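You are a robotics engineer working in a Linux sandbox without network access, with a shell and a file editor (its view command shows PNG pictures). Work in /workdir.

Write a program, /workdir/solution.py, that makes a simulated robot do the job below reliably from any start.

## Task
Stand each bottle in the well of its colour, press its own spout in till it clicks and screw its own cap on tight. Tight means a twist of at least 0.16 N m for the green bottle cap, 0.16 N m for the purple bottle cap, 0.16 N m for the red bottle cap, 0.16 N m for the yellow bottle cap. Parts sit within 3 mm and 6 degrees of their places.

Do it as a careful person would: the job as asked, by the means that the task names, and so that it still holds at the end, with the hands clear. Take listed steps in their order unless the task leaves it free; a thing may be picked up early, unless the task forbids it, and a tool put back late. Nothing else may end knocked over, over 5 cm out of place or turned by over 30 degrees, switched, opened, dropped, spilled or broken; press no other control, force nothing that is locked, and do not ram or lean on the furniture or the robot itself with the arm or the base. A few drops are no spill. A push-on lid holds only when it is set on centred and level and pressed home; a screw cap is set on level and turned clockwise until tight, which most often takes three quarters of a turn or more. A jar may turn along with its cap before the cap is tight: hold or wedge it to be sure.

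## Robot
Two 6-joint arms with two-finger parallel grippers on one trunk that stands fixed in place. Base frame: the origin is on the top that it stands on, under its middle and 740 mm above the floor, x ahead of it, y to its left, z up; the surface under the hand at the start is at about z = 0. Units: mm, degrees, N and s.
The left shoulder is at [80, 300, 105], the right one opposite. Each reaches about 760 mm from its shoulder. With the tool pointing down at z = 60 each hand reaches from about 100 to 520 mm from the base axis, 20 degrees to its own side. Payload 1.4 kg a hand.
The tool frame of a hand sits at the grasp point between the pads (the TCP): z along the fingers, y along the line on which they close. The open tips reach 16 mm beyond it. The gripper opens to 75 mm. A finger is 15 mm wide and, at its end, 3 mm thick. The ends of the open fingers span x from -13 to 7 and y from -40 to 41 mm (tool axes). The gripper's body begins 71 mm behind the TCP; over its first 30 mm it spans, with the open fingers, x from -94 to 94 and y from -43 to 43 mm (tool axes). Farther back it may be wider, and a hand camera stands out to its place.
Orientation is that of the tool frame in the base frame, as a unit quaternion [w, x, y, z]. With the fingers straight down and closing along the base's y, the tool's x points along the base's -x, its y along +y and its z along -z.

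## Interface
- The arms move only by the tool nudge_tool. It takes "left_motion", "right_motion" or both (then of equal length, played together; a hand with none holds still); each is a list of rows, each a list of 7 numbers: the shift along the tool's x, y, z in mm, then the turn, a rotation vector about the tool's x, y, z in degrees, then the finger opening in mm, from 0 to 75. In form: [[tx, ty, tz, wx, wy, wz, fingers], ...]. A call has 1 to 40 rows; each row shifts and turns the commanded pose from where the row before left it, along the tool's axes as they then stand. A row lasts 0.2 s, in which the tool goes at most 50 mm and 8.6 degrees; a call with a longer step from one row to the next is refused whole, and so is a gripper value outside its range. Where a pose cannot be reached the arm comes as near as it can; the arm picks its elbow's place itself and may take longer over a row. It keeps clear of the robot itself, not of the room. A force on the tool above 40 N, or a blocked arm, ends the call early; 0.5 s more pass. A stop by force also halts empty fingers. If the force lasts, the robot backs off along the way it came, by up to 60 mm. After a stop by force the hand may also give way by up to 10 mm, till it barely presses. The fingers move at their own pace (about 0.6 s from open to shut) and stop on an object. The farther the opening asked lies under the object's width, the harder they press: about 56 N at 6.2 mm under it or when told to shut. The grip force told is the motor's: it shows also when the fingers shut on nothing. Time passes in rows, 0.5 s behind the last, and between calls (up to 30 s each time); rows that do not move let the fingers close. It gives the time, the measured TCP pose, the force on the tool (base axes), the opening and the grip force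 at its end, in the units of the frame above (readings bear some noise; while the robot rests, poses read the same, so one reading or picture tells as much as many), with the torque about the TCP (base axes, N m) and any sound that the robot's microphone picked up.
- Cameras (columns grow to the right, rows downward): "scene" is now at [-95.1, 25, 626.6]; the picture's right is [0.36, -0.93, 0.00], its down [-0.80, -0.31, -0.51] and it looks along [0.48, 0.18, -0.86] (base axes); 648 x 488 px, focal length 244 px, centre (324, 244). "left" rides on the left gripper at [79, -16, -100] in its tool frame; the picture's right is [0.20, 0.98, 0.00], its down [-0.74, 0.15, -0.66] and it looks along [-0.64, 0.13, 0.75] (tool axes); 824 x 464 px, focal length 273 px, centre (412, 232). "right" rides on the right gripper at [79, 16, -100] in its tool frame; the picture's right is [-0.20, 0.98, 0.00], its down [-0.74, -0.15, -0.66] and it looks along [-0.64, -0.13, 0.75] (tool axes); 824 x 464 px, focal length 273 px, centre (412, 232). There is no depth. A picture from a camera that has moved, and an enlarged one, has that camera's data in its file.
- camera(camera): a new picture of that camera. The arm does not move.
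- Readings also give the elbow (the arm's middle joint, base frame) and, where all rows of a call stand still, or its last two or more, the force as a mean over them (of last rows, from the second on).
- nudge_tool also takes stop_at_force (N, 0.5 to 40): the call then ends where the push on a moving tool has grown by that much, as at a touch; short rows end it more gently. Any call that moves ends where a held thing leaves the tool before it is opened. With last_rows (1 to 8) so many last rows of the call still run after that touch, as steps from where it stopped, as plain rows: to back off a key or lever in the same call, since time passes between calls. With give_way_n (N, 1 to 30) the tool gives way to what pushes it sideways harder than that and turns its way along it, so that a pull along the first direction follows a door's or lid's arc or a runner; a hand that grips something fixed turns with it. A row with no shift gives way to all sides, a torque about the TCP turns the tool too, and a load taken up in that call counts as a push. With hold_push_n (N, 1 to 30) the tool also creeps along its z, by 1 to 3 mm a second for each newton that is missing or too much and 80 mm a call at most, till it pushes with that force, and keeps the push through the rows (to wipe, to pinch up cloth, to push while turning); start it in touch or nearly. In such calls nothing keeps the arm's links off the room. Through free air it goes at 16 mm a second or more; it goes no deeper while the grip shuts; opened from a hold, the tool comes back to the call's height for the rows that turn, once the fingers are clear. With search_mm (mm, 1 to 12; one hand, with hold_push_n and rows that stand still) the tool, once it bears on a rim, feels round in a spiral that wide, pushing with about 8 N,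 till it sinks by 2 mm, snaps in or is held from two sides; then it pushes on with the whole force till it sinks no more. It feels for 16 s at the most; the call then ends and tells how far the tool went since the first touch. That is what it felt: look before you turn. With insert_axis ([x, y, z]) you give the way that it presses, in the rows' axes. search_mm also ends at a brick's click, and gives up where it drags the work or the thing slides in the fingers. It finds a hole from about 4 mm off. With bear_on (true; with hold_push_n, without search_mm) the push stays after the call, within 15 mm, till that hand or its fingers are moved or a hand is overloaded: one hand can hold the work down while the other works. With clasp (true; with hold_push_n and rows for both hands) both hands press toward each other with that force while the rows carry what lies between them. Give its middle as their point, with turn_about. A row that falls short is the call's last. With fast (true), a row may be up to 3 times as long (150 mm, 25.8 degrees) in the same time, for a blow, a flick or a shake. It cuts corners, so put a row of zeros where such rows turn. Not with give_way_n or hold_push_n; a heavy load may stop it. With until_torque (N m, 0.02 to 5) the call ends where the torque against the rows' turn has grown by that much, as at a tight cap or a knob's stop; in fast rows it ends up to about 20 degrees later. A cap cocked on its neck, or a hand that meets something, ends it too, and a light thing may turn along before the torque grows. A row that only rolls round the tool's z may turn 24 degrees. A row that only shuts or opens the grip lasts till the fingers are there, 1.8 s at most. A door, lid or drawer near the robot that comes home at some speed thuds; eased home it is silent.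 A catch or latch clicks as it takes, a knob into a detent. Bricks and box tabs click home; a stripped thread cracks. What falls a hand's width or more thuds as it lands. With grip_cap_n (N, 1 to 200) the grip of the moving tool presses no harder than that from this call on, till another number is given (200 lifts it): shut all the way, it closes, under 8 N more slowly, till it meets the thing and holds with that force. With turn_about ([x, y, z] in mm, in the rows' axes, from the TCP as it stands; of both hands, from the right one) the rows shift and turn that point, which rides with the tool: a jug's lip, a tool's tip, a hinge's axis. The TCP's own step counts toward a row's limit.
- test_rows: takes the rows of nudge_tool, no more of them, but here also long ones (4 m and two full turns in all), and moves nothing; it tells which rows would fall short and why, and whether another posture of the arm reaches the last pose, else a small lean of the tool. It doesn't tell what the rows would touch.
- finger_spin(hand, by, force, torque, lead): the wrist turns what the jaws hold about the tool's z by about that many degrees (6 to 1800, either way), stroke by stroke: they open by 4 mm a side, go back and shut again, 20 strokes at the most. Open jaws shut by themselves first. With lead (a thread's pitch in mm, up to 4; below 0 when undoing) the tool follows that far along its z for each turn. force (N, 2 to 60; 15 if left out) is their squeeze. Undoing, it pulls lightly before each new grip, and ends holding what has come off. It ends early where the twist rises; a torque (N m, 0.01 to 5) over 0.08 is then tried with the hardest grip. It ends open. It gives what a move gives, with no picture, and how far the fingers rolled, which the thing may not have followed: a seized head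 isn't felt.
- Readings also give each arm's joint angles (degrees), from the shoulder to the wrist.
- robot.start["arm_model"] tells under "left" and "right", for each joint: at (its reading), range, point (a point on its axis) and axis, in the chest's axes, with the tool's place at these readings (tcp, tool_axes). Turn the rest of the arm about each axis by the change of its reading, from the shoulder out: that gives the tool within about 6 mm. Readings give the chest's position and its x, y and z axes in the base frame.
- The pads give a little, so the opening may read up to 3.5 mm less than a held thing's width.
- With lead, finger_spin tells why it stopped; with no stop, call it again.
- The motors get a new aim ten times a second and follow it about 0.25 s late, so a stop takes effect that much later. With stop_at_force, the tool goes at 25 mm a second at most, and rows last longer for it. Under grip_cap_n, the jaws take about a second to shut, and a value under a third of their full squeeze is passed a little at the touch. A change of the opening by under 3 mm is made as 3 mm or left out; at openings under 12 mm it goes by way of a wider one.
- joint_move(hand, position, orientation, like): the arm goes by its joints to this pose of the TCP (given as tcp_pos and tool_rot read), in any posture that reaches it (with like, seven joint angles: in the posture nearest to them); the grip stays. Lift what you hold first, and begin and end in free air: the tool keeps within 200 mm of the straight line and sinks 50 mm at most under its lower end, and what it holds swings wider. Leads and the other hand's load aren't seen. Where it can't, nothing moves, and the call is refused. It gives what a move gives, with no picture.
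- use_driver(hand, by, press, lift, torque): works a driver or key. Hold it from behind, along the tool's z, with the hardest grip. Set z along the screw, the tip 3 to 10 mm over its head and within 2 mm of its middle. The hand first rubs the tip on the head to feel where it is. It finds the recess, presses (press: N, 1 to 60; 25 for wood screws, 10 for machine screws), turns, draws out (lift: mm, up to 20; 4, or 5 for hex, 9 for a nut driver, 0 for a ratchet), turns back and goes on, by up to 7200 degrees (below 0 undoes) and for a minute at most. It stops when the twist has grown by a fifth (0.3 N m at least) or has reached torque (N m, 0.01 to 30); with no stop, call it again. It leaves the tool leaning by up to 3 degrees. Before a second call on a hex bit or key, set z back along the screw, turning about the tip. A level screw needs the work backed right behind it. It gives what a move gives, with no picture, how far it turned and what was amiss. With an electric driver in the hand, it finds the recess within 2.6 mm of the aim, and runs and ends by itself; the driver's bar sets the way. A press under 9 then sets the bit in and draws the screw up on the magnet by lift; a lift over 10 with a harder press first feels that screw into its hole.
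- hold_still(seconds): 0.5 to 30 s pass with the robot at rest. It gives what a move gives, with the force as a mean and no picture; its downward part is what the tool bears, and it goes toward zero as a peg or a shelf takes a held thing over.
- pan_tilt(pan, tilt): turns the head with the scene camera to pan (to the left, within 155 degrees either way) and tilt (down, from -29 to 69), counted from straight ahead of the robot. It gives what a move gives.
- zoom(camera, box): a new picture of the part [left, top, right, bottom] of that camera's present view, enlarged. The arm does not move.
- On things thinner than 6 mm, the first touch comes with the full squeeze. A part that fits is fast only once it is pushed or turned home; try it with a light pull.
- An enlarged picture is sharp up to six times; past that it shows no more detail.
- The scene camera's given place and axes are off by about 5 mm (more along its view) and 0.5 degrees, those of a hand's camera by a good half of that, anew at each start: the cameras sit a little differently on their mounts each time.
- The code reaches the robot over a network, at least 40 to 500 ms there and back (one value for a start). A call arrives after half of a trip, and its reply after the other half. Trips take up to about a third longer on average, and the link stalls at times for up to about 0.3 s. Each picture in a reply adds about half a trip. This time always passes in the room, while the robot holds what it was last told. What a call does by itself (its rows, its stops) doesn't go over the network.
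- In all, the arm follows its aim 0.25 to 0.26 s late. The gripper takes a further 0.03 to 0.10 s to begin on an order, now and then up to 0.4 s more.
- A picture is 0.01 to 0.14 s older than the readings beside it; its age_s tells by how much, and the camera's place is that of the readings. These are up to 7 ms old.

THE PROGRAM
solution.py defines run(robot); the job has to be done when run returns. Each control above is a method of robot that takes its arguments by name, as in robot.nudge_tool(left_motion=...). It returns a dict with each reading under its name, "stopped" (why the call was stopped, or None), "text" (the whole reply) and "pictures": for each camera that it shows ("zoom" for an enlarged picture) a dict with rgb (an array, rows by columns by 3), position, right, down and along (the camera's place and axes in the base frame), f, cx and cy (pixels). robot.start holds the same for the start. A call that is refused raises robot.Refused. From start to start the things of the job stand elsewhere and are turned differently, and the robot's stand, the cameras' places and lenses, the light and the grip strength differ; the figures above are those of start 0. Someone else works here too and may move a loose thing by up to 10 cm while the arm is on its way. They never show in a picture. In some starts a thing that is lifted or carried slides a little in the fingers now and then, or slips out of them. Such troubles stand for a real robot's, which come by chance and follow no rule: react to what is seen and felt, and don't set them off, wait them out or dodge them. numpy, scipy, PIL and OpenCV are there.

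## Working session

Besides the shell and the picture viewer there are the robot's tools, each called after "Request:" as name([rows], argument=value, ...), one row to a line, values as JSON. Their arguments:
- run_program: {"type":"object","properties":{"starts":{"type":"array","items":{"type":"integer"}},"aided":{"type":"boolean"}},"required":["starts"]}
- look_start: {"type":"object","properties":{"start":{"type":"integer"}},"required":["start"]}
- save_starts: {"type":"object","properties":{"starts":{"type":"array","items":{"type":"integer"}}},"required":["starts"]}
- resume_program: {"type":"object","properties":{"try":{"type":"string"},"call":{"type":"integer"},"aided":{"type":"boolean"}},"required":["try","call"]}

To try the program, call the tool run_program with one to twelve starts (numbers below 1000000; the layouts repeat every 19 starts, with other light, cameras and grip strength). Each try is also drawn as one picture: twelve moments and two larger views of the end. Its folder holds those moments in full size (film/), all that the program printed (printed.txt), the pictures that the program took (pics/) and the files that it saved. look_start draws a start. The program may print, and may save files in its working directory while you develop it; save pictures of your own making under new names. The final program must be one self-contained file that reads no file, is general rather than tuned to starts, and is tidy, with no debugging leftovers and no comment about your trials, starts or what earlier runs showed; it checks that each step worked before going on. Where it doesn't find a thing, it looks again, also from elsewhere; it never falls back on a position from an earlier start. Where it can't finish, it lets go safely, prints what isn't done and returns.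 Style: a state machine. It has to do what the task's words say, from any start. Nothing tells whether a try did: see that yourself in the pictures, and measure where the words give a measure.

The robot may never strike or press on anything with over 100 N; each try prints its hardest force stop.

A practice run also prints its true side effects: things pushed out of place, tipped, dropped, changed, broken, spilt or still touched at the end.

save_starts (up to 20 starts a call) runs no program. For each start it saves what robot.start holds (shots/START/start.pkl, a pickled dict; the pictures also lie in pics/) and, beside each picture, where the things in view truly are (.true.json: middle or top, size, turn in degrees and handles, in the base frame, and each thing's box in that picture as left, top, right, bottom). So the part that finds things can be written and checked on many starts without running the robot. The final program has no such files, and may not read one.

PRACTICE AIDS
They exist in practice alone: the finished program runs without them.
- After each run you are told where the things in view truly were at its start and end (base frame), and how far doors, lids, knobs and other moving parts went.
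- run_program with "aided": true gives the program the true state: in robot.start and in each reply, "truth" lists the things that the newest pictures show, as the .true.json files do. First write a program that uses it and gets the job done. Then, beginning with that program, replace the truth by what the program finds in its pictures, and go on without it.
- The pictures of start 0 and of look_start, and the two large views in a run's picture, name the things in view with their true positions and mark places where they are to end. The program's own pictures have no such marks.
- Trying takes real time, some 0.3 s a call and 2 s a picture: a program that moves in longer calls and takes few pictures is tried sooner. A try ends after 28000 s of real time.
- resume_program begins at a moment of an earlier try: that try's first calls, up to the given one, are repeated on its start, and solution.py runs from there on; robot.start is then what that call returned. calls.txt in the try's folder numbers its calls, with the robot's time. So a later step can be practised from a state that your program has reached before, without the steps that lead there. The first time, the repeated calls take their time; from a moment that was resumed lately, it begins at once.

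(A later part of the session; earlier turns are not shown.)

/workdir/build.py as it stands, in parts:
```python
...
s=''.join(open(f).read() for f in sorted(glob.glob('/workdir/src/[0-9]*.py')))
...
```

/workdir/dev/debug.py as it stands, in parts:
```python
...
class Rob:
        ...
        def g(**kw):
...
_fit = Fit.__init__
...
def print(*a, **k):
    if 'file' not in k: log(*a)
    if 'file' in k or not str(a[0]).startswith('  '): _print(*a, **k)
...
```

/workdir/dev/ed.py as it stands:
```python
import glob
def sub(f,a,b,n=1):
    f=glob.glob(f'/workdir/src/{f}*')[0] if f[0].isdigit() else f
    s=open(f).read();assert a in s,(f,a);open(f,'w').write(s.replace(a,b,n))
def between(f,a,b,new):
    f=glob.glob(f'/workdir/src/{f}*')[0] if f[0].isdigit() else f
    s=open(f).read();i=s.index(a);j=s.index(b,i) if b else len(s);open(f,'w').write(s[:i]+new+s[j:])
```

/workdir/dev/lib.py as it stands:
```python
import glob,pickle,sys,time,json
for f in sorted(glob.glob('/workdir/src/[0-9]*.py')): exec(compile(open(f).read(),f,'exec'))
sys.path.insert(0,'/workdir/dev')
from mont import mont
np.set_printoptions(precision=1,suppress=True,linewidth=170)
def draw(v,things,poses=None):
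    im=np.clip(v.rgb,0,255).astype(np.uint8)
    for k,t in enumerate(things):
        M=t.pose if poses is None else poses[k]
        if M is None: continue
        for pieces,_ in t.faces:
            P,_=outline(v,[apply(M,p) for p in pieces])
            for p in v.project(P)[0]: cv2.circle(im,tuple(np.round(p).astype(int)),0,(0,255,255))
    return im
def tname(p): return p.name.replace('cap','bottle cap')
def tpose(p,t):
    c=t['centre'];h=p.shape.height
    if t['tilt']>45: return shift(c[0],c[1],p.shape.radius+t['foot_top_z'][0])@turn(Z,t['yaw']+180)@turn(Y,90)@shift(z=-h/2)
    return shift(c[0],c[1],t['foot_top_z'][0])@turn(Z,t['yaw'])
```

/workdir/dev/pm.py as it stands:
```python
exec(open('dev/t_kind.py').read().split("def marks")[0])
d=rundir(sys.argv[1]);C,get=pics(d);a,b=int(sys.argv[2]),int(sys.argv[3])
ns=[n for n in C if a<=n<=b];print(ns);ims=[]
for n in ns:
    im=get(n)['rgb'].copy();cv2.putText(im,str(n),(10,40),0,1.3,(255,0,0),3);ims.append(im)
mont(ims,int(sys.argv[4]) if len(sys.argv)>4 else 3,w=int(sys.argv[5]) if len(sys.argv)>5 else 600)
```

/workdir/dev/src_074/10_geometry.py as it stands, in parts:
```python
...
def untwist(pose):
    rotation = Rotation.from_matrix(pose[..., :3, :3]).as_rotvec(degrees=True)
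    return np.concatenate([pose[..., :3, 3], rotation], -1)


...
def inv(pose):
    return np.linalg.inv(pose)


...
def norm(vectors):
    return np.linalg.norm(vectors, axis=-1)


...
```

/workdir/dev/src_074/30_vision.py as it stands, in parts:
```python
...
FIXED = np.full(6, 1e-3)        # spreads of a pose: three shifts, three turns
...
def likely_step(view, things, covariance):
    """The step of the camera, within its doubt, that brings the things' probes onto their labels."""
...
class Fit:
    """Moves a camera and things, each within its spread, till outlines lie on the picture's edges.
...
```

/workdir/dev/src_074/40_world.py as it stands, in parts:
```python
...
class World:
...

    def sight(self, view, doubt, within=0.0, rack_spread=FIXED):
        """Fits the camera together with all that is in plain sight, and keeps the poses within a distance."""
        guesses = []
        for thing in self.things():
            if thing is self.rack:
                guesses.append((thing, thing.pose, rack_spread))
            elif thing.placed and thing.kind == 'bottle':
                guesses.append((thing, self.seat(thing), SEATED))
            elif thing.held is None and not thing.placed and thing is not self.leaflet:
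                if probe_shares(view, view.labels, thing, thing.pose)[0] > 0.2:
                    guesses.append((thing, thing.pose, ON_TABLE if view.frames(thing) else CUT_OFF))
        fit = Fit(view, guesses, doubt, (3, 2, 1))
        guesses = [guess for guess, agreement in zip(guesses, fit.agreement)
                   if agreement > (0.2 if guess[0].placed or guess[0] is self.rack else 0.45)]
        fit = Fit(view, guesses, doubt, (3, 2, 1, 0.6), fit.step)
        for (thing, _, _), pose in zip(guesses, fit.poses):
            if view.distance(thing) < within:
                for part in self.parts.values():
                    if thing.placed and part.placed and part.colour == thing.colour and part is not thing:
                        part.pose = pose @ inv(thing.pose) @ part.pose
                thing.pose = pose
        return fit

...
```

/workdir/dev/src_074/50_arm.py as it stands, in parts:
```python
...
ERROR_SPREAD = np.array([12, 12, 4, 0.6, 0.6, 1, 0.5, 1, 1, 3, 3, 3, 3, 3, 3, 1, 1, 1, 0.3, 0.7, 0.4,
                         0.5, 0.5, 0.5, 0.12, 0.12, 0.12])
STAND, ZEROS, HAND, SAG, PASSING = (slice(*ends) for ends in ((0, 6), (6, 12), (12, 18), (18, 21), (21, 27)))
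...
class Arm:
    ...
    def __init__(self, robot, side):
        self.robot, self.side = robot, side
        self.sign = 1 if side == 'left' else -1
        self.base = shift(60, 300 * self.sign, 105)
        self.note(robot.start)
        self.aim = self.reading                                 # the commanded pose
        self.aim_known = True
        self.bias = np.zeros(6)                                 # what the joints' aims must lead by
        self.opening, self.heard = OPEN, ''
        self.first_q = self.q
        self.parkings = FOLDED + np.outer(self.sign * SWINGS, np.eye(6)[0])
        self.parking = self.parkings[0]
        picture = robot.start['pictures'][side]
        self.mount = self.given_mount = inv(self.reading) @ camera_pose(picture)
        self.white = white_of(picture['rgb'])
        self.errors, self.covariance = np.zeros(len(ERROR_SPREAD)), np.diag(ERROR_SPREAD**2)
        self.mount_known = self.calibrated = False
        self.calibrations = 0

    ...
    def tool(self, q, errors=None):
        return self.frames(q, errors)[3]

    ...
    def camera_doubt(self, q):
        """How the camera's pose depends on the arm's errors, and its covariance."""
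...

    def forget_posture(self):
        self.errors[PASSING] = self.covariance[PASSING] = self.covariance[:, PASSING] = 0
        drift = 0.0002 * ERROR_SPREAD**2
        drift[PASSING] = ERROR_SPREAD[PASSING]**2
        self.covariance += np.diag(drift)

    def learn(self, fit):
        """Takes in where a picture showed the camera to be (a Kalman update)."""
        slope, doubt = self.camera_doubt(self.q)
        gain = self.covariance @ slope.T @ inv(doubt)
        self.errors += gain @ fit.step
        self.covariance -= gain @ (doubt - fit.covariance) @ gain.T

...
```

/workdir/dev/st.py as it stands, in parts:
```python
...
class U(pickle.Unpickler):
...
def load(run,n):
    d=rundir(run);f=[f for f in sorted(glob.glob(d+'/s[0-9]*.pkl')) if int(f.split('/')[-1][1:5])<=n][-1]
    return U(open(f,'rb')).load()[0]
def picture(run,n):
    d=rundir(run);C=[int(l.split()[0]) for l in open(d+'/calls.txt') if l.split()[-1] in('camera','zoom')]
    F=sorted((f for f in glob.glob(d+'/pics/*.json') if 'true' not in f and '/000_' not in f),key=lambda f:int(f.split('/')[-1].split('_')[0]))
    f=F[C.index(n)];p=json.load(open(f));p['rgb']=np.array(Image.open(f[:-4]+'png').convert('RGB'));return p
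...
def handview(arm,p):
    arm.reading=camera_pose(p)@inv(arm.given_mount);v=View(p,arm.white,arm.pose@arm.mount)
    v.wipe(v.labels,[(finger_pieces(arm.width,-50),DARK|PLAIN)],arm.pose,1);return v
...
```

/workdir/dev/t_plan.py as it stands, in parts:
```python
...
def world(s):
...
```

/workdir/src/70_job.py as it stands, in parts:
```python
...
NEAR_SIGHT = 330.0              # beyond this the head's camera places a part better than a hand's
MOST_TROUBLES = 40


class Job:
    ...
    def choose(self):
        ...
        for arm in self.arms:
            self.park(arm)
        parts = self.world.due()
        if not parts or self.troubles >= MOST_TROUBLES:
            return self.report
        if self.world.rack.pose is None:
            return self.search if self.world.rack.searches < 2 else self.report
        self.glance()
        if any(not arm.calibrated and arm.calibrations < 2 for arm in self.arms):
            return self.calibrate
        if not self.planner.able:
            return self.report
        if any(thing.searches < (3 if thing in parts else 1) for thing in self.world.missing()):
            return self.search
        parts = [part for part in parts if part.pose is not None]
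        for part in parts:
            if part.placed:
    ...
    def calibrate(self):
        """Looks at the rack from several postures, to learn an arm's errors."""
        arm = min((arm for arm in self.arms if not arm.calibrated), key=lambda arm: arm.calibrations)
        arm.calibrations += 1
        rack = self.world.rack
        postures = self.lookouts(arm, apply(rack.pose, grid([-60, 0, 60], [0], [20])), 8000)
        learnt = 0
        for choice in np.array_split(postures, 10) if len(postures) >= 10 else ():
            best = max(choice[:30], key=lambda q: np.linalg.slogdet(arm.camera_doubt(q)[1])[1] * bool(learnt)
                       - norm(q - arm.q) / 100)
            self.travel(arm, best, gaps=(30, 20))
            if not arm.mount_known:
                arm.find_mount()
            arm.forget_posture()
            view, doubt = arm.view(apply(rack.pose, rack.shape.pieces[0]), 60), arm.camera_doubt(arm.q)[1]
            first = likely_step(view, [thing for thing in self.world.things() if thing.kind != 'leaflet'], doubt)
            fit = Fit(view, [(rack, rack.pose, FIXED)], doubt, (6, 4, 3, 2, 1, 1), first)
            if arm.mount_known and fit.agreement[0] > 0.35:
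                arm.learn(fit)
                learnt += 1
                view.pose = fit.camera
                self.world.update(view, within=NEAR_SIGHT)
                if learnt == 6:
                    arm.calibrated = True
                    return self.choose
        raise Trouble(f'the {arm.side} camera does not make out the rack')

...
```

```bash
cd /workdir && python - <<'E'
exec(open('dev/ed.py').read())
sub('70',"""        \"\"\"Looks at the rack from several postures, to learn an arm's errors.\"\"\"
        arm = min((arm for arm in self.arms if not arm.calibrated), key=lambda arm: arm.calibrations)
        arm.calibrations += 1
""","""        \"\"\"Looks at the rack from several postures, to learn an arm's errors. Each attempt begins afresh.\"\"\"
        arm = min((arm for arm in self.arms if not arm.calibrated), key=lambda arm: arm.calibrations)
        least = RACK_MATCHES[arm.calibrations]
        arm.calibrations += 1
        arm.forget_errors()
""")
sub('70',"""            first = likely_step(view, [thing for thing in self.world.things() if thing.kind != 'leaflet'], doubt)
            fit = Fit(view, [(rack, rack.pose, FIXED)], doubt, (6, 4, 3, 2, 1, 1), first)
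            if arm.mount_known and fit.agreement[0] > 0.35:
""","""            fit = self.world.match_rack(view, doubt)
            if arm.mount_known and fit.agreement[0] > least:
""")
sub('70',"arm.calibrations < 2 for arm","arm.calibrations < len(RACK_MATCHES) for arm")
sub('70',"""MOST_TROUBLES = 40
""","""RACK_MATCHES = (0.52, 0.48, 0.42, 0.35)                         # what a picture must reach, attempt by attempt
MOST_TROUBLES = 40
""")
sub('40',"""    def sight(self, view, doubt,""","""    def match_rack(self, view, doubt):
        \"\"\"Fits a camera whose pose is little known to the rack, from several first guesses.\"\"\"
        things = [thing for thing in self.things() if thing is not self.leaflet]
        firsts = [likely_step(view, things, spread * doubt) for spread in (1, 1, 1, 2, 2, 4)]
        return max((Fit(view, [(self.rack, self.rack.pose, FIXED)], doubt, (6, 4, 3, 2, 1, 1), first)
                    for first in firsts), key=lambda fit: fit.agreement[0])

    def sight(self, view, doubt,""")
sub('50',"""        self.errors, self.covariance = np.zeros(len(ERROR_SPREAD)), np.diag(ERROR_SPREAD**2)
""","""        self.forget_errors()
""")
sub('50',"""    def forget_posture(self):""","""    def forget_errors(self):
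        self.errors, self.covariance = np.zeros(len(ERROR_SPREAD)), np.diag(ERROR_SPREAD**2)

    def forget_posture(self):""")
E
cat > dev/t_cal.py <<'E'
exec(open('dev/st.py').read())
import time
for run in sys.argv[1:]:
  for d in sorted(glob.glob(f'runs/{run}*')):
    name=d[5:];S=sorted(glob.glob(d+'/s[0-9]*.pkl'));last=U(open([f for f in S if f.endswith('choose.pkl')][-1],'rb')).load()[0]
    C=[int(l.split()[0]) for l in open(d+'/calls.txt') if l.split()[-1] in('camera','zoom')]
    for f in S:
        if not f.endswith('_calibrate.pkl'): continue
        n0=int(f.split('/')[-1][1:5]);nxt=[g for g in S if int(g.split('/')[-1][1:5])>n0][0];n1=int(nxt.split('/')[-1][1:5])
        j=U(open(f,'rb')).load()[0];k=0 if not j.arms[0].calibrated else 1;arm=j.arms[k];after=U(open(nxt,'rb')).load()[0].arms[k]
        arm.mount=after.mount;out=[];qs=[];t0=time.time()
        for n in [n for n in C if n0<n<=n1][1:]:
            p=picture(name,n);arm.forget_posture();v=handview(arm,p);doubt=arm.camera_doubt(arm.q)[1];qs.append(arm.q)
            fit=j.world.match_rack(v,doubt);out.append(round(float(fit.agreement[0]),2))
            if out[-1]>0.52: arm.learn(fit)
        e=arm.errors.copy();e[PASSING]=0;e2=last.arms[k].errors.copy();e2[PASSING]=0;qs=np.array(qs)
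        print(name,arm.side[0],out,'vs end',norm((arm.tool(qs,e)-arm.tool(qs,e2))[:,:3,3]).max().round(1),'maha',norm(e/ERROR_SPREAD).round(1),f'{time.time()-t0:.0f}s',flush=True)
E
python build.py && (python dev/t_cal.py 080_start230 080_start239 075_start211 074_start225 075_start215 046_start154 > /tmp/a.txt & python dev/t_cal.py 052_start191 080_start229 046_start153 049_start164 080_start227 052_start193; wait; cat /tmp/a.txt)
```

```text
052_start191 l [0.77, 0.84, 0.83, 0.81, 0.66, 0.8] vs end 1.9 maha 2.6 9s
052_start191 r [0.59, 0.65, 0.51, 0.71, 0.64, 0.72] vs end 3.8 maha 8.0 8s
080_start229 l [0.79, 0.76, 0.72, 0.69, 0.78, 0.7] vs end 1.6 maha 2.5 9s
080_start229 r [0.58, 0.73, 0.54, 0.55, 0.72, 0.67] vs end 3.1 maha 6.9 9s
046_start153 l [0.8, 0.75, 0.76, 0.77, 0.87, 0.68] vs end 1.0 maha 3.5 8s
046_start153 r [0.52, 0.78, 0.55, 0.59, 0.75, 0.68] vs end 2.1 maha 2.1 9s
049_start164 l [0.95, 0.67, 0.71, 0.64, 0.79, 0.79] vs end 1.7 maha 3.5 9s
049_start164 r [0.63, 0.66, 0.68, 0.66, 0.67, 0.58] vs end 1.5 maha 2.4 9s
080_start227 l [0.77, 0.76, 0.74, 0.61, 0.66, 0.82] vs end 1.8 maha 2.4 9s
080_start227 r [0.53, 0.7, 0.66, 0.7, 0.65, 0.69] vs end 1.8 maha 2.0 8s
052_start193 l [0.86, 0.66, 0.82, 0.63, 0.62, 0.81] vs end 1.2 maha 3.6 8s
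052_start193 r [0.55, 0.67, 0.76, 0.67, 0.73, 0.61] vs end 1.7 maha 2.8 8s
080_start230 l [0.45, 0.56, 0.72, 0.66, 0.86, 0.66, 0.67] vs end 36.2 maha 3.6 10s
080_start230 r [0.75, 0.77, 0.6, 0.82, 0.8, 0.65] vs end 6.8 maha 4.0 8s
080_start239 l [0.73, 0.77, 0.6, 0.82, 0.94, 0.81] vs end 1.7 maha 2.5 9s
080_start239 r [0.45, 0.67, 0.82, 0.79, 0.72, 0.72] vs end 1.7 maha 2.8 9s
075_start211 l [0.59, 0.51, 0.56, 0.58, 0.43, 0.67, 0.63] vs end 2.5 maha 3.3 10s
075_start211 r [0.8, 0.44, 0.8, 0.5, 0.83, 0.67] vs end 2.1 maha 2.0 9s
074_start225 l [0.76, 0.72, 0.46, 0.66, 0.52, 0.6] vs end 6.0 maha 2.5 6s
074_start225 r [0.7, 0.72, 0.63, 0.76, 0.91, 0.61] vs end 1.6 maha 2.1 9s
075_start215 l [0.92, 0.78, 0.63, 0.73, 0.67, 0.57] vs end 1.0 maha 4.0 9s
075_start215 r [0.64, 0.8, 0.48, 0.66, 0.65, 0.69] vs end 4.1 maha 2.7 9s
046_start154 l [0.55, 0.58, 0.6, 0.59, 0.64, 0.68] vs end 3.1 maha 5.1 8s
046_start154 r [0.73, 0.72, 0.68, 0.68, 0.65, 0.62] vs end 1.5 maha 2.3 8s
```

```bash
cd /workdir && cat > dev/t_229.py <<'E'
exec(open('dev/st.py').read())
for run in('080_start229','052_start191','046_start154'):
    for n in (60,2000):
        job=load(run,n)
        for a in job.arms: print(run,n,a.side[0],(a.errors/ERROR_SPREAD)[:21],'mount',untwist(inv(a.given_mount)@a.mount)[:3])
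E
python dev/t_229.py; grep -E "^\[(3[0-9]|4[0-9])\] (fit|==)" runs/080_start229/log.txt | cut -c1-110; python - <<'E'
import glob,cv2,numpy as np
F=sorted(glob.glob('runs/080_start229/d00[234]*_fit.jpg'));F=[f for f in F if 30<int(f[-12:-8])<44]
ims=[]
for f in F[-6:]:
    im=cv2.imread(f);s=min(620/im.shape[1],350/im.shape[0]);im=cv2.resize(im,None,fx=s,fy=s,interpolation=cv2.INTER_AREA);c=np.zeros((350,620,3),np.uint8);c[:im.shape[0],:im.shape[1]]=im;cv2.putText(c,f[-12:-8],(5,30),0,1,(0,0,255),2);ims.append(c)
while len(ims)%3: ims.append(0*ims[0])
cv2.imwrite('v/m.png',np.vstack([np.hstack(ims[i:i+3]) for i in range(0,len(ims),3)]))
E
```

```text
080_start229 60 l [-0.5 -0.2 -0.4  0.5 -0.7  0.3  0.2 -0.1  0.2 -0.1 -0.6  1.1 -0.2  0.5 -0.1 -0.1  0.2  0.3  1.1  1.3 -0.2] mount [-0.2 -0.6 -5.4]
080_start229 60 r [ 0.9 -0.1 -0.7 -5.1 -0.8 -0.4  1.1 -2.5  0.   1.3 -0.1  0.3  0.1 -0.2 -0.2 -0.  -0.2  0.6  2.7  1.4 -0.2] mount [ 2.1 -2.5 -0.1]
080_start229 2000 l [-0.5 -0.2 -0.1  0.4 -0.9  0.4  0.2  0.   0.3 -0.1 -0.6  1.1 -0.3  0.3 -0.  -0.1  0.1  0.3  1.1  0.9 -0.6] mount [-0.2 -0.6 -5.4]
080_start229 2000 r [ 0.9  0.1 -1.2 -1.7 -1.1 -0.8  1.1 -1.3  0.5  1.2  0.   0.3 -0.2 -0.2 -0.  -0.  -0.1  0.1  2.7  1.3 -1.6] mount [ 2.1 -2.5 -0.1]
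052_start191 60 l [-0.4 -0.2  0.1  0.8 -1.3  0.4  0.2  0.3  0.3 -0.2 -0.6  1.  -0.2  0.3 -0.1  0.4 -0.1  0.3  0.1  1.1 -1.2] mount [ 0.3 -0.9 -4.7]
052_start191 60 r [ 0.7 -0.2 -0.3 -6.  -0.1 -0.7  0.9 -2.7 -1.   1.3 -0.1  0.3  0.4  0.1  0.5  0.5 -0.5  0.3  3.6  1.9  1.1] mount [-1.  -1.   0.4]
052_start191 2000 l [-0.5 -0.3 -0.2  0.3 -0.9  0.4  0.3  0.1  0.1 -0.1 -0.5  1.1 -0.2  0.1 -0.4  0.3 -0.1  0.3  0.8  0.9 -0.7] mount [ 0.3 -0.9 -4.7]
052_start191 2000 r [ 1.  -0.2 -0.6 -5.3 -0.1 -0.6  1.1 -2.7 -0.4  1.4 -0.1  0.2  0.2  0.2  0.1  0.3 -0.4  0.4  2.5  1.4  0.4] mount [-1.  -1.   0.4]
046_start154 60 l [-2.2  0.9  1.5  1.  -0.   0.9  0.4  1.5 -1.3 -1.6 -0.6 -0.2 -0.   0.5  0.2 -0.1  0.  -0.2  0.5  0.1  2.2] mount [ 2.3 -0.3  1.8]
046_start154 60 r [-0.1  0.6 -0.3 -0.2 -0.8  0.3  0.2  0.3 -0.1 -0.2 -0.4 -0.7  0.2  0.1  0.  -0.  -0.  -0.2  0.9  1.2 -0.7] mount [-0.   0.5 -0. ]
046_start154 2000 l [-2.1  0.8  1.4  1.1 -0.1  0.8  0.4  1.1 -0.7 -1.6 -0.6 -0.3 -0.2  0.4  0.1 -0.   0.1 -0.2 -0.2 -0.1  1.6] mount [ 2.3 -0.3  1.8]
046_start154 2000 r [-0.   0.6 -0.3 -0.1 -0.8  0.4  0.2  0.2 -0.3 -0.2 -0.4 -0.7  0.1  0.1 -0.2 -0.1 -0.  -0.2  1.4  1.3 -0.8] mount [-0.   0.5 -0. ]
[30] fit [-8.8  4.1  5.7 -5.5  0.2 -1.4] [0.7 0.6 0.6] rack:0.58
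[32] fit [ 16.7   0.1 -21.2  -1.3   3.3  -0.9] [0.5 0.6 0.3] rack:0.73
[34] fit [ 7.7  9.6 -2.8 -0.6  3.7  1.6] [0.5 0.5 0.5] rack:0.54
[36] fit [-2.6 -6.  -4.6  1.3  0.3  0. ] [0.2 0.3 0.3] rack:0.55
[38] fit [-5.6 -2.3 -1.1  1.   0.2  0.6] [0.8 0.8 0.2] rack:0.72
[40] fit [ 0.7  2.3  0.4 -0.3  0.3 -0.4] [0.3 0.3 0.3] rack:0.67
[40] == choose t=0 cpu=17
[43] fit [-0.3  0.   0.4  0.   0.  -0. ] [0.6 0.8 0.6] rack:0.44 board:0.64 green bottle:0.63 purple bottle:0.
[43] == approach yellow spout left stage cost 17.5 w10 o17.0 pitch 60 t=0 cpu=43
[45] fit [ 0.6  1.3 -0.7 -0.3 -0.1 -0.1] [0.4 0.2 0.3] rack:0.83 board:0.57 purple cap:0.76 red cap:0.86 yello
[48] fit [ 0.1  0.2  0.2  0.   0.  -0.1] [0.2 0.3 0.3] rack:0.86 board:0.78 purple cap:0.69 yellow cap:0.89 ye
[48] == grasp yellow spout left stage cost 9.3 w10 o17.0 pitch 60 t=0 cpu=44
```

View /workdir/v/m.png

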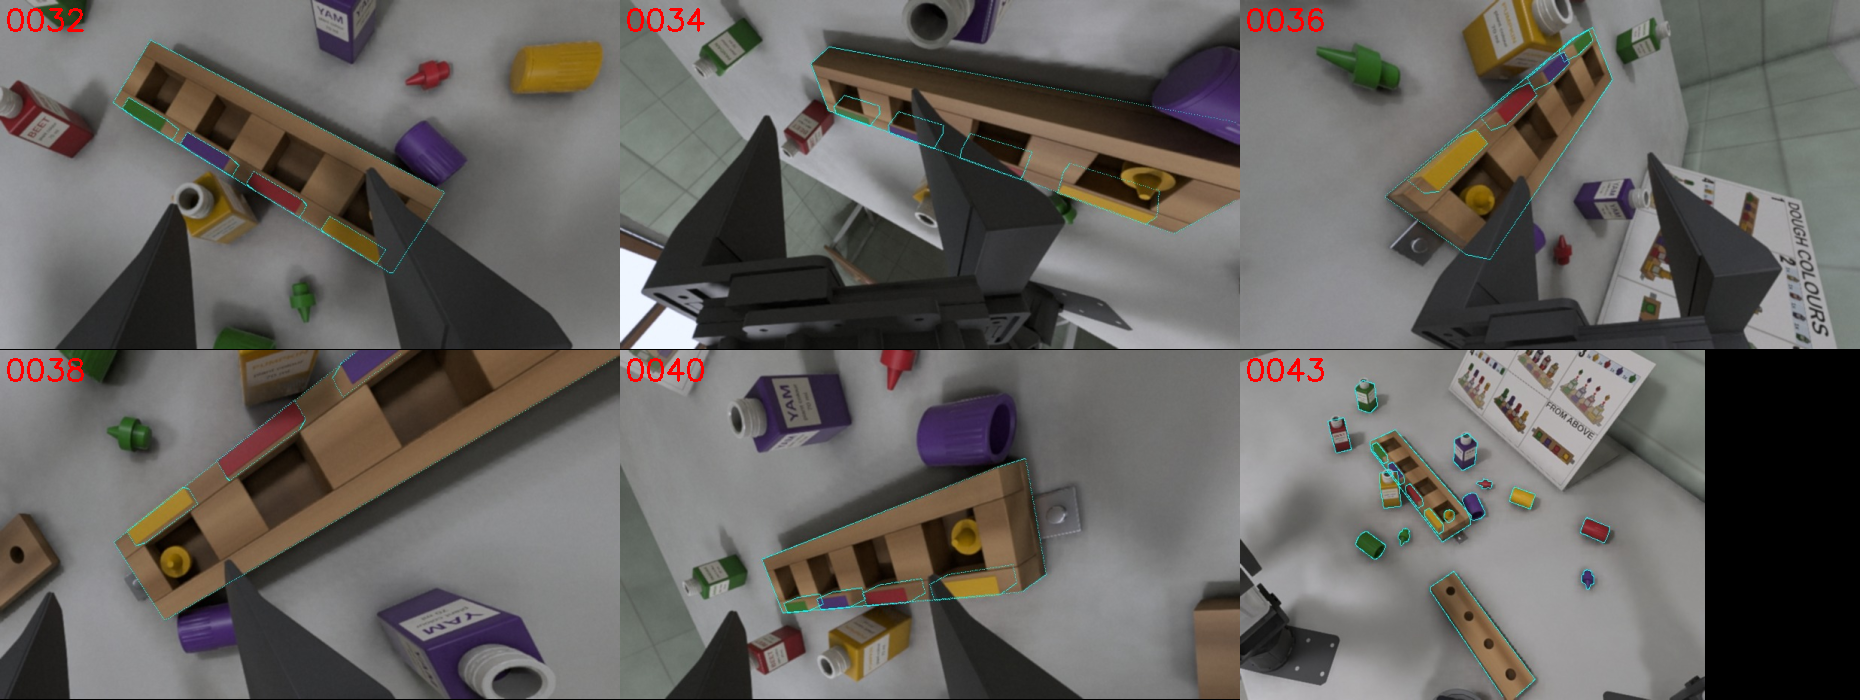

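```bash
cd /workdir && sed -n '/^\[635\]/,/^\[668\]/p' runs/080_start230/log.txt | cut -c1-170; python dev/pm.py 080_start230 637 667 4 470
```

```text
[635] fit [-0.  -0.2  0.1 -0.  -0.   0. ] [0.3 0.3 0.3] rack:0.61 board:0.99 purple bottle:0.65 red bottle:0.28 yellow bottle:0.43 green cap:0.90 purple cap:0.93 red cap:
[635] fit [-0.  0. -0.  0.  0.  0.] [0. 0. 0.] red spout:0.06
[635]   inspect red spout 0.03 0.69 0.06 3.7
[635] press: the red spout is not at its place
[635] == recover t=0 cpu=66
[638] fit [-0.2 -0.6 -0.1  0.  -0.1 -0. ] [0.4 0.3 0.3] rack:0.48 board:0.98 purple bottle:0.73 red bottle:0.28 yellow bottle:0.45 green cap:0.96 purple cap:0.84 red cap:
[638] == choose t=0 cpu=66
[640] fit [ 0.1 -0.6 -0.9  0.  -0.   0. ] [0.7 0.7 0.9] rack:0.53 board:0.96 green bottle:0.36 purple bottle:0.44 red bottle:0.36 yellow bottle:0.44 green cap:0.82 purple
[640] found red spout [ 460.1 -275.    10.2] tilt 90 ev 0.00
[640] == examine t=0 cpu=68
[642] changed red spout [ 460.1 -275.    10.2] [ 434.2 -243.5   10.1] dot -0.6 ev 0.00
[642] fit [ 0.7 -0.   0.1 -0.1  0.   0.1] [0.4 0.4 0.4] rack:0.57 red bottle:0.40 yellow bottle:1.00 purple cap:0.87 red spout:0.47
[642] == choose t=0 cpu=68
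[644] fit [ 0.3 -0.7 -0.2  0.  -0.   0. ] [0.7 0.7 0.9] rack:0.51 board:0.97 green bottle:0.34 purple bottle:0.42 red bottle:0.38 yellow bottle:0.44 green cap:0.82 purple
[644] choose: no way to take the red spout
[644] == recover t=0 cpu=74
[644] == choose t=0 cpu=74
[645] fit [ 0.3 -0.6 -0.3  0.  -0.   0. ] [0.7 0.7 0.9] rack:0.52 board:0.96 green bottle:0.33 purple bottle:0.43 red bottle:0.37 yellow bottle:0.45 green cap:0.83 purple
[645] found red spout [ 463.6 -277.8   10.2] tilt 90 ev 0.00
[645] == approach red spout right stage cost 17.1 w32 o46.0 pitch 90 t=0 cpu=78
[648] fit [-0.3 -0.2  0.5  0.1  0.1  0.1] [0.3 0.3 0.2] rack:0.61 board:0.57 purple bottle:0.56 red bottle:0.61 yellow bottle:0.54 green cap:0.89 purple cap:0.49 red cap:
[651] fit [ 0.5 -0.5  0.2 -0.1  0.   0. ] [0.5 0.5 0.5] rack:0.35 red bottle:0.63 yellow bottle:0.39 purple cap:0.78
[651] == choose t=0 cpu=79
[653] fit [ 0.3 -0.6 -0.6  0.  -0.   0. ] [0.7 0.7 0.9] rack:0.52 board:0.96 green bottle:0.35 purple bottle:0.42 red bottle:0.36 yellow bottle:0.44 green cap:0.83 purple
[653] found red spout [ 460.2 -275.1   10.2] tilt 90 ev 0.00
[653] == examine t=0 cpu=80
[655] changed red spout [ 460.2 -275.1   10.2] [ 432.6 -242.5   10.1] dot -0.7 ev 0.00
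[655] fit [ 0.1 -0.4  0.1 -0.   0.1 -0.1] [0.5 0.4 0.5] rack:0.83 red bottle:0.74 yellow bottle:0.98 green cap:0.89 purple cap:0.64 red spout:0.47
[655] == choose t=0 cpu=81
[657] fit [ 0.3 -0.7 -0.4  0.  -0.   0. ] [0.7 0.7 0.9] rack:0.52 board:0.96 green bottle:0.31 purple bottle:0.42 red bottle:0.36 yellow bottle:0.43 green cap:0.82 purple
[657] choose: no way to take the red spout
[657] == recover t=0 cpu=87
[657] == choose t=0 cpu=87
[658] fit [ 0.4 -0.5 -0.7  0.  -0.   0. ] [0.7 0.7 0.9] rack:0.51 board:0.97 green bottle:0.34 purple bottle:0.43 red bottle:0.34 yellow bottle:0.42 green cap:0.83 purple
[658] found red spout [ 460.  -275.    10.2] tilt 90 ev 0.00
[658] == examine t=0 cpu=88
[660] changed red spout [ 460.  -275.    10.2] [ 426.4 -259.5   47.5] dot 0.0 ev 0.00
[660] fit [ 0.2 -0.2  0.2  0.   0.  -0. ] [0.4 0.4 0.5] rack:0.80 red bottle:0.59 yellow bottle:1.12 purple cap:0.89 red spout:0.59
[660] == choose t=0 cpu=88
[662] fit [ 0.4 -0.7 -0.1  0.   0.   0. ] [0.7 0.7 0.9] rack:0.52 board:0.96 green bottle:0.34 purple bottle:0.42 red bottle:0.36 yellow bottle:0.45 green cap:0.82 purple
[662] == approach red spout right  cost 8.5 w20.4 o44.4 pitch 80 t=0 cpu=89
[665] fit [-0.3  0.5  0.7  0.   0.1  0. ] [0.3 0.3 0.3] rack:0.59 board:0.99 green bottle:0.55 purple bottle:0.50 red bottle:0.55 yellow bottle:0.46 green cap:0.80 purple
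[665] == choose t=0 cpu=90
[667] fit [ 0.3 -0.6 -1.   0.  -0.   0. ] [0.7 0.7 0.9] rack:0.50 board:0.97 green bottle:0.39 purple bottle:0.41 red bottle:0.38 yellow bottle:0.42 green cap:0.83 purple
[667] found red spout [ 460.  -275.    10.2] tilt 90 ev 0.00
[667] choose: no way to take the red spout
[667] == recover t=0 cpu=93
[667] == choose t=0 cpu=93
[668] fit [ 0.3 -0.8 -0.5  0.  -0.   0. ] [0.7 0.7 0.9] rack:0.51 board:0.97 green bottle:0.37 purple bottle:0.45 red bottle:0.39 yellow bottle:0.42 green cap:0.81 purple
[638, 640, 642, 644, 645, 648, 651, 653, 655, 657, 658, 660, 662, 665, 667]
```

View /workdir/v/m.png

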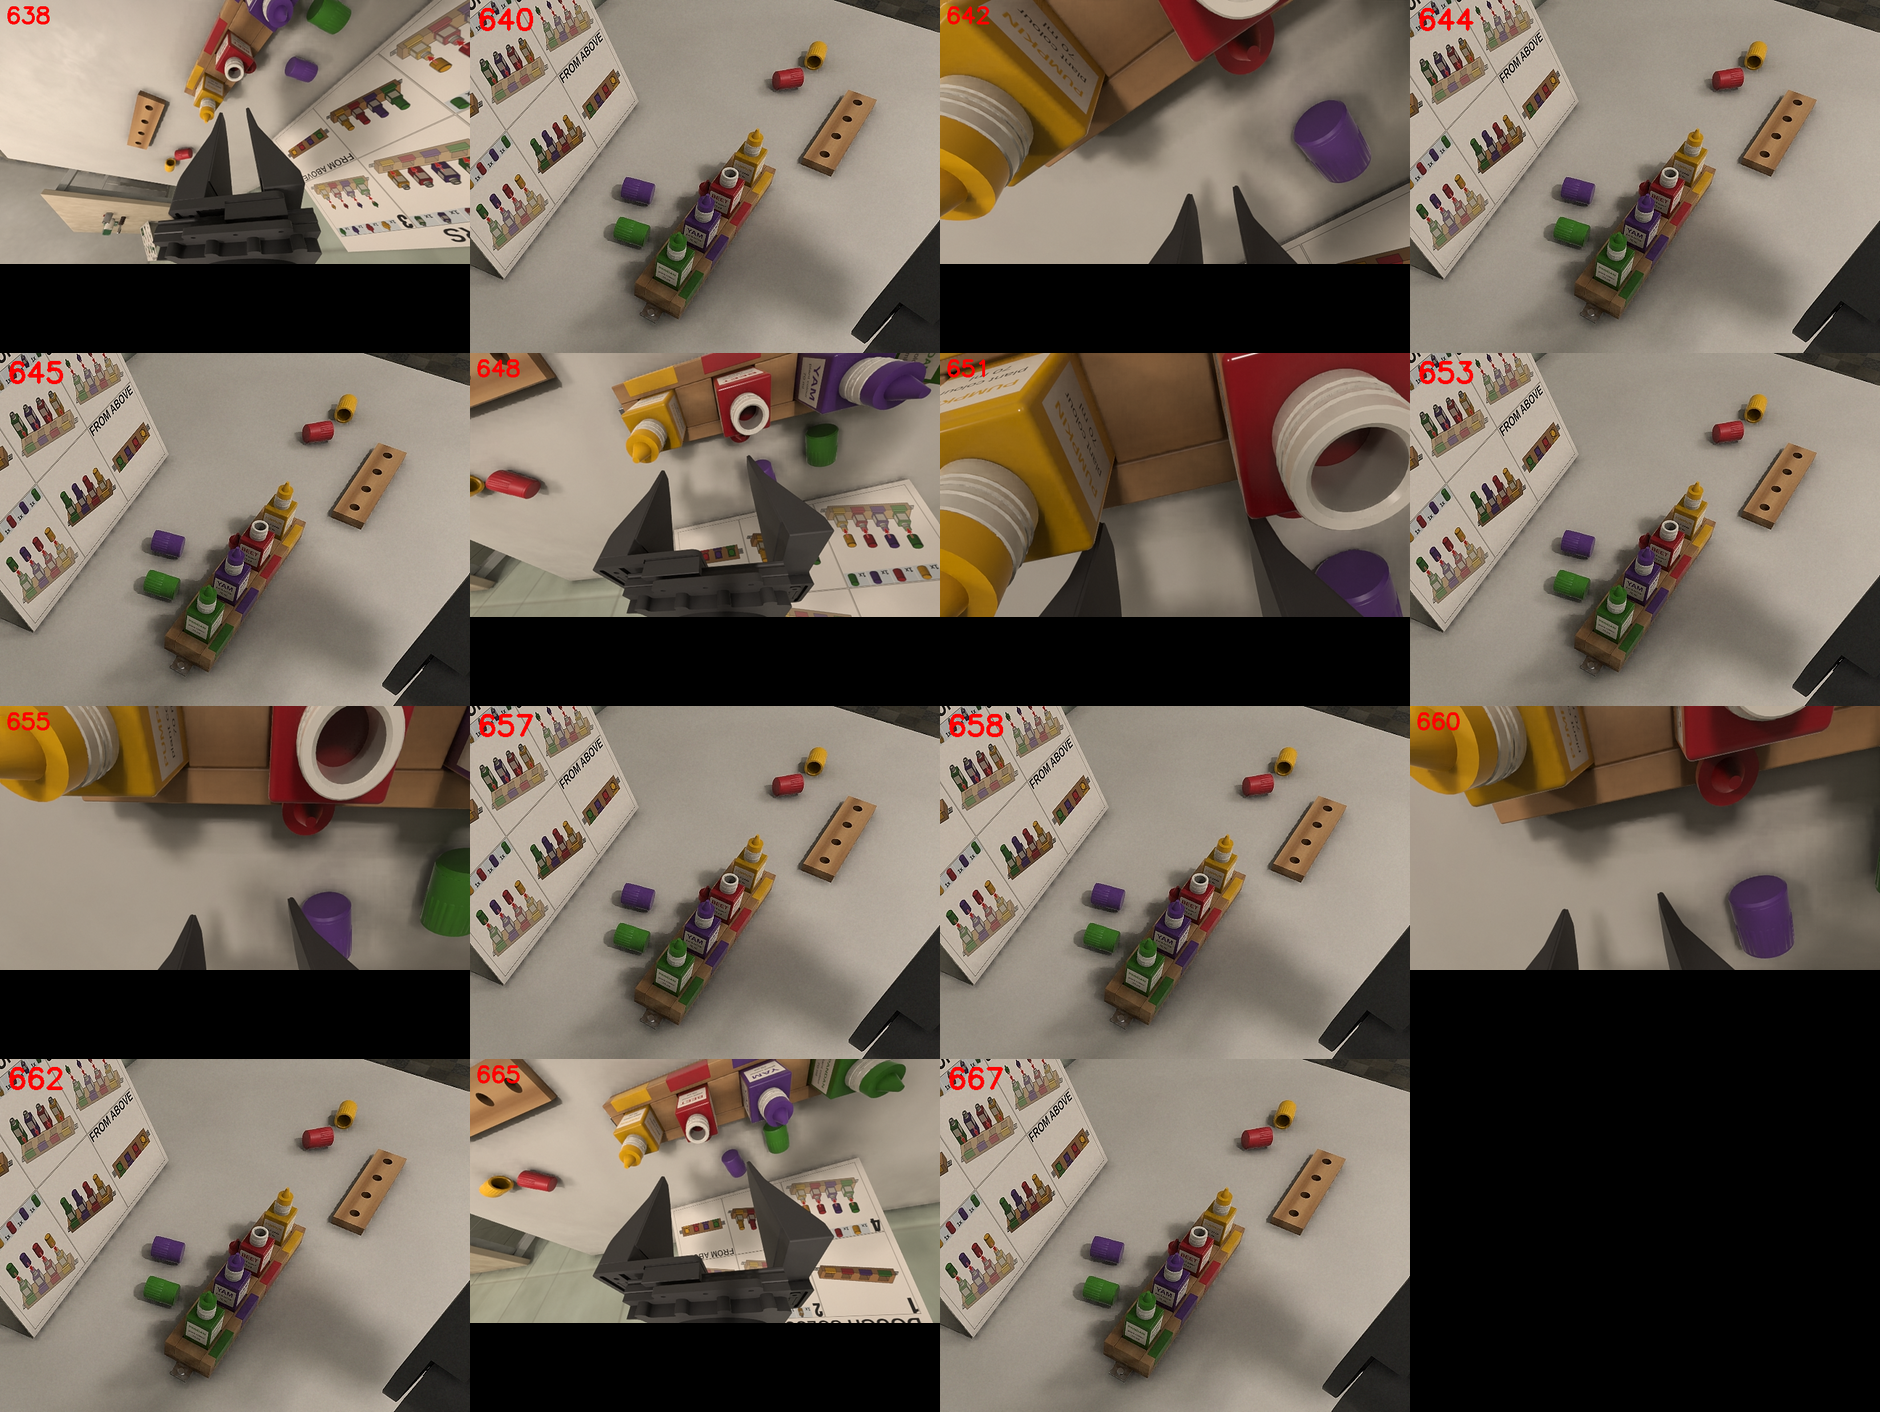

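```bash
cd /workdir; ls; ls runs | tail -30; df -h /workdir | tail -1; wc -l src/*; python build.py; wc -l solution.py
```

```text
build.py
data
dev
pics
runs
shots
solution.py
src
start0
v
074_start210
074_start225
075_start211
075_start212
075_start214
075_start215
075_start217
075_start219
075_start220
075_start221
075_start222
075_start223
075_start224
075_start226
076_start211
077_start211
078_start211
079_start211
080_start227
080_start228
080_start229
080_start230
080_start231
080_start233
080_start234
080_start235
080_start236
080_start237
080_start238
080_start239
/dev/vda        252G   16G   67G  19% /
   109 src/10_geometry.py
   145 src/20_things.py
   321 src/30_vision.py
   242 src/40_world.py
   251 src/50_arm.py
   483 src/60_planner.py
   556 src/70_job.py
  2107 total
2203 solution.py
```

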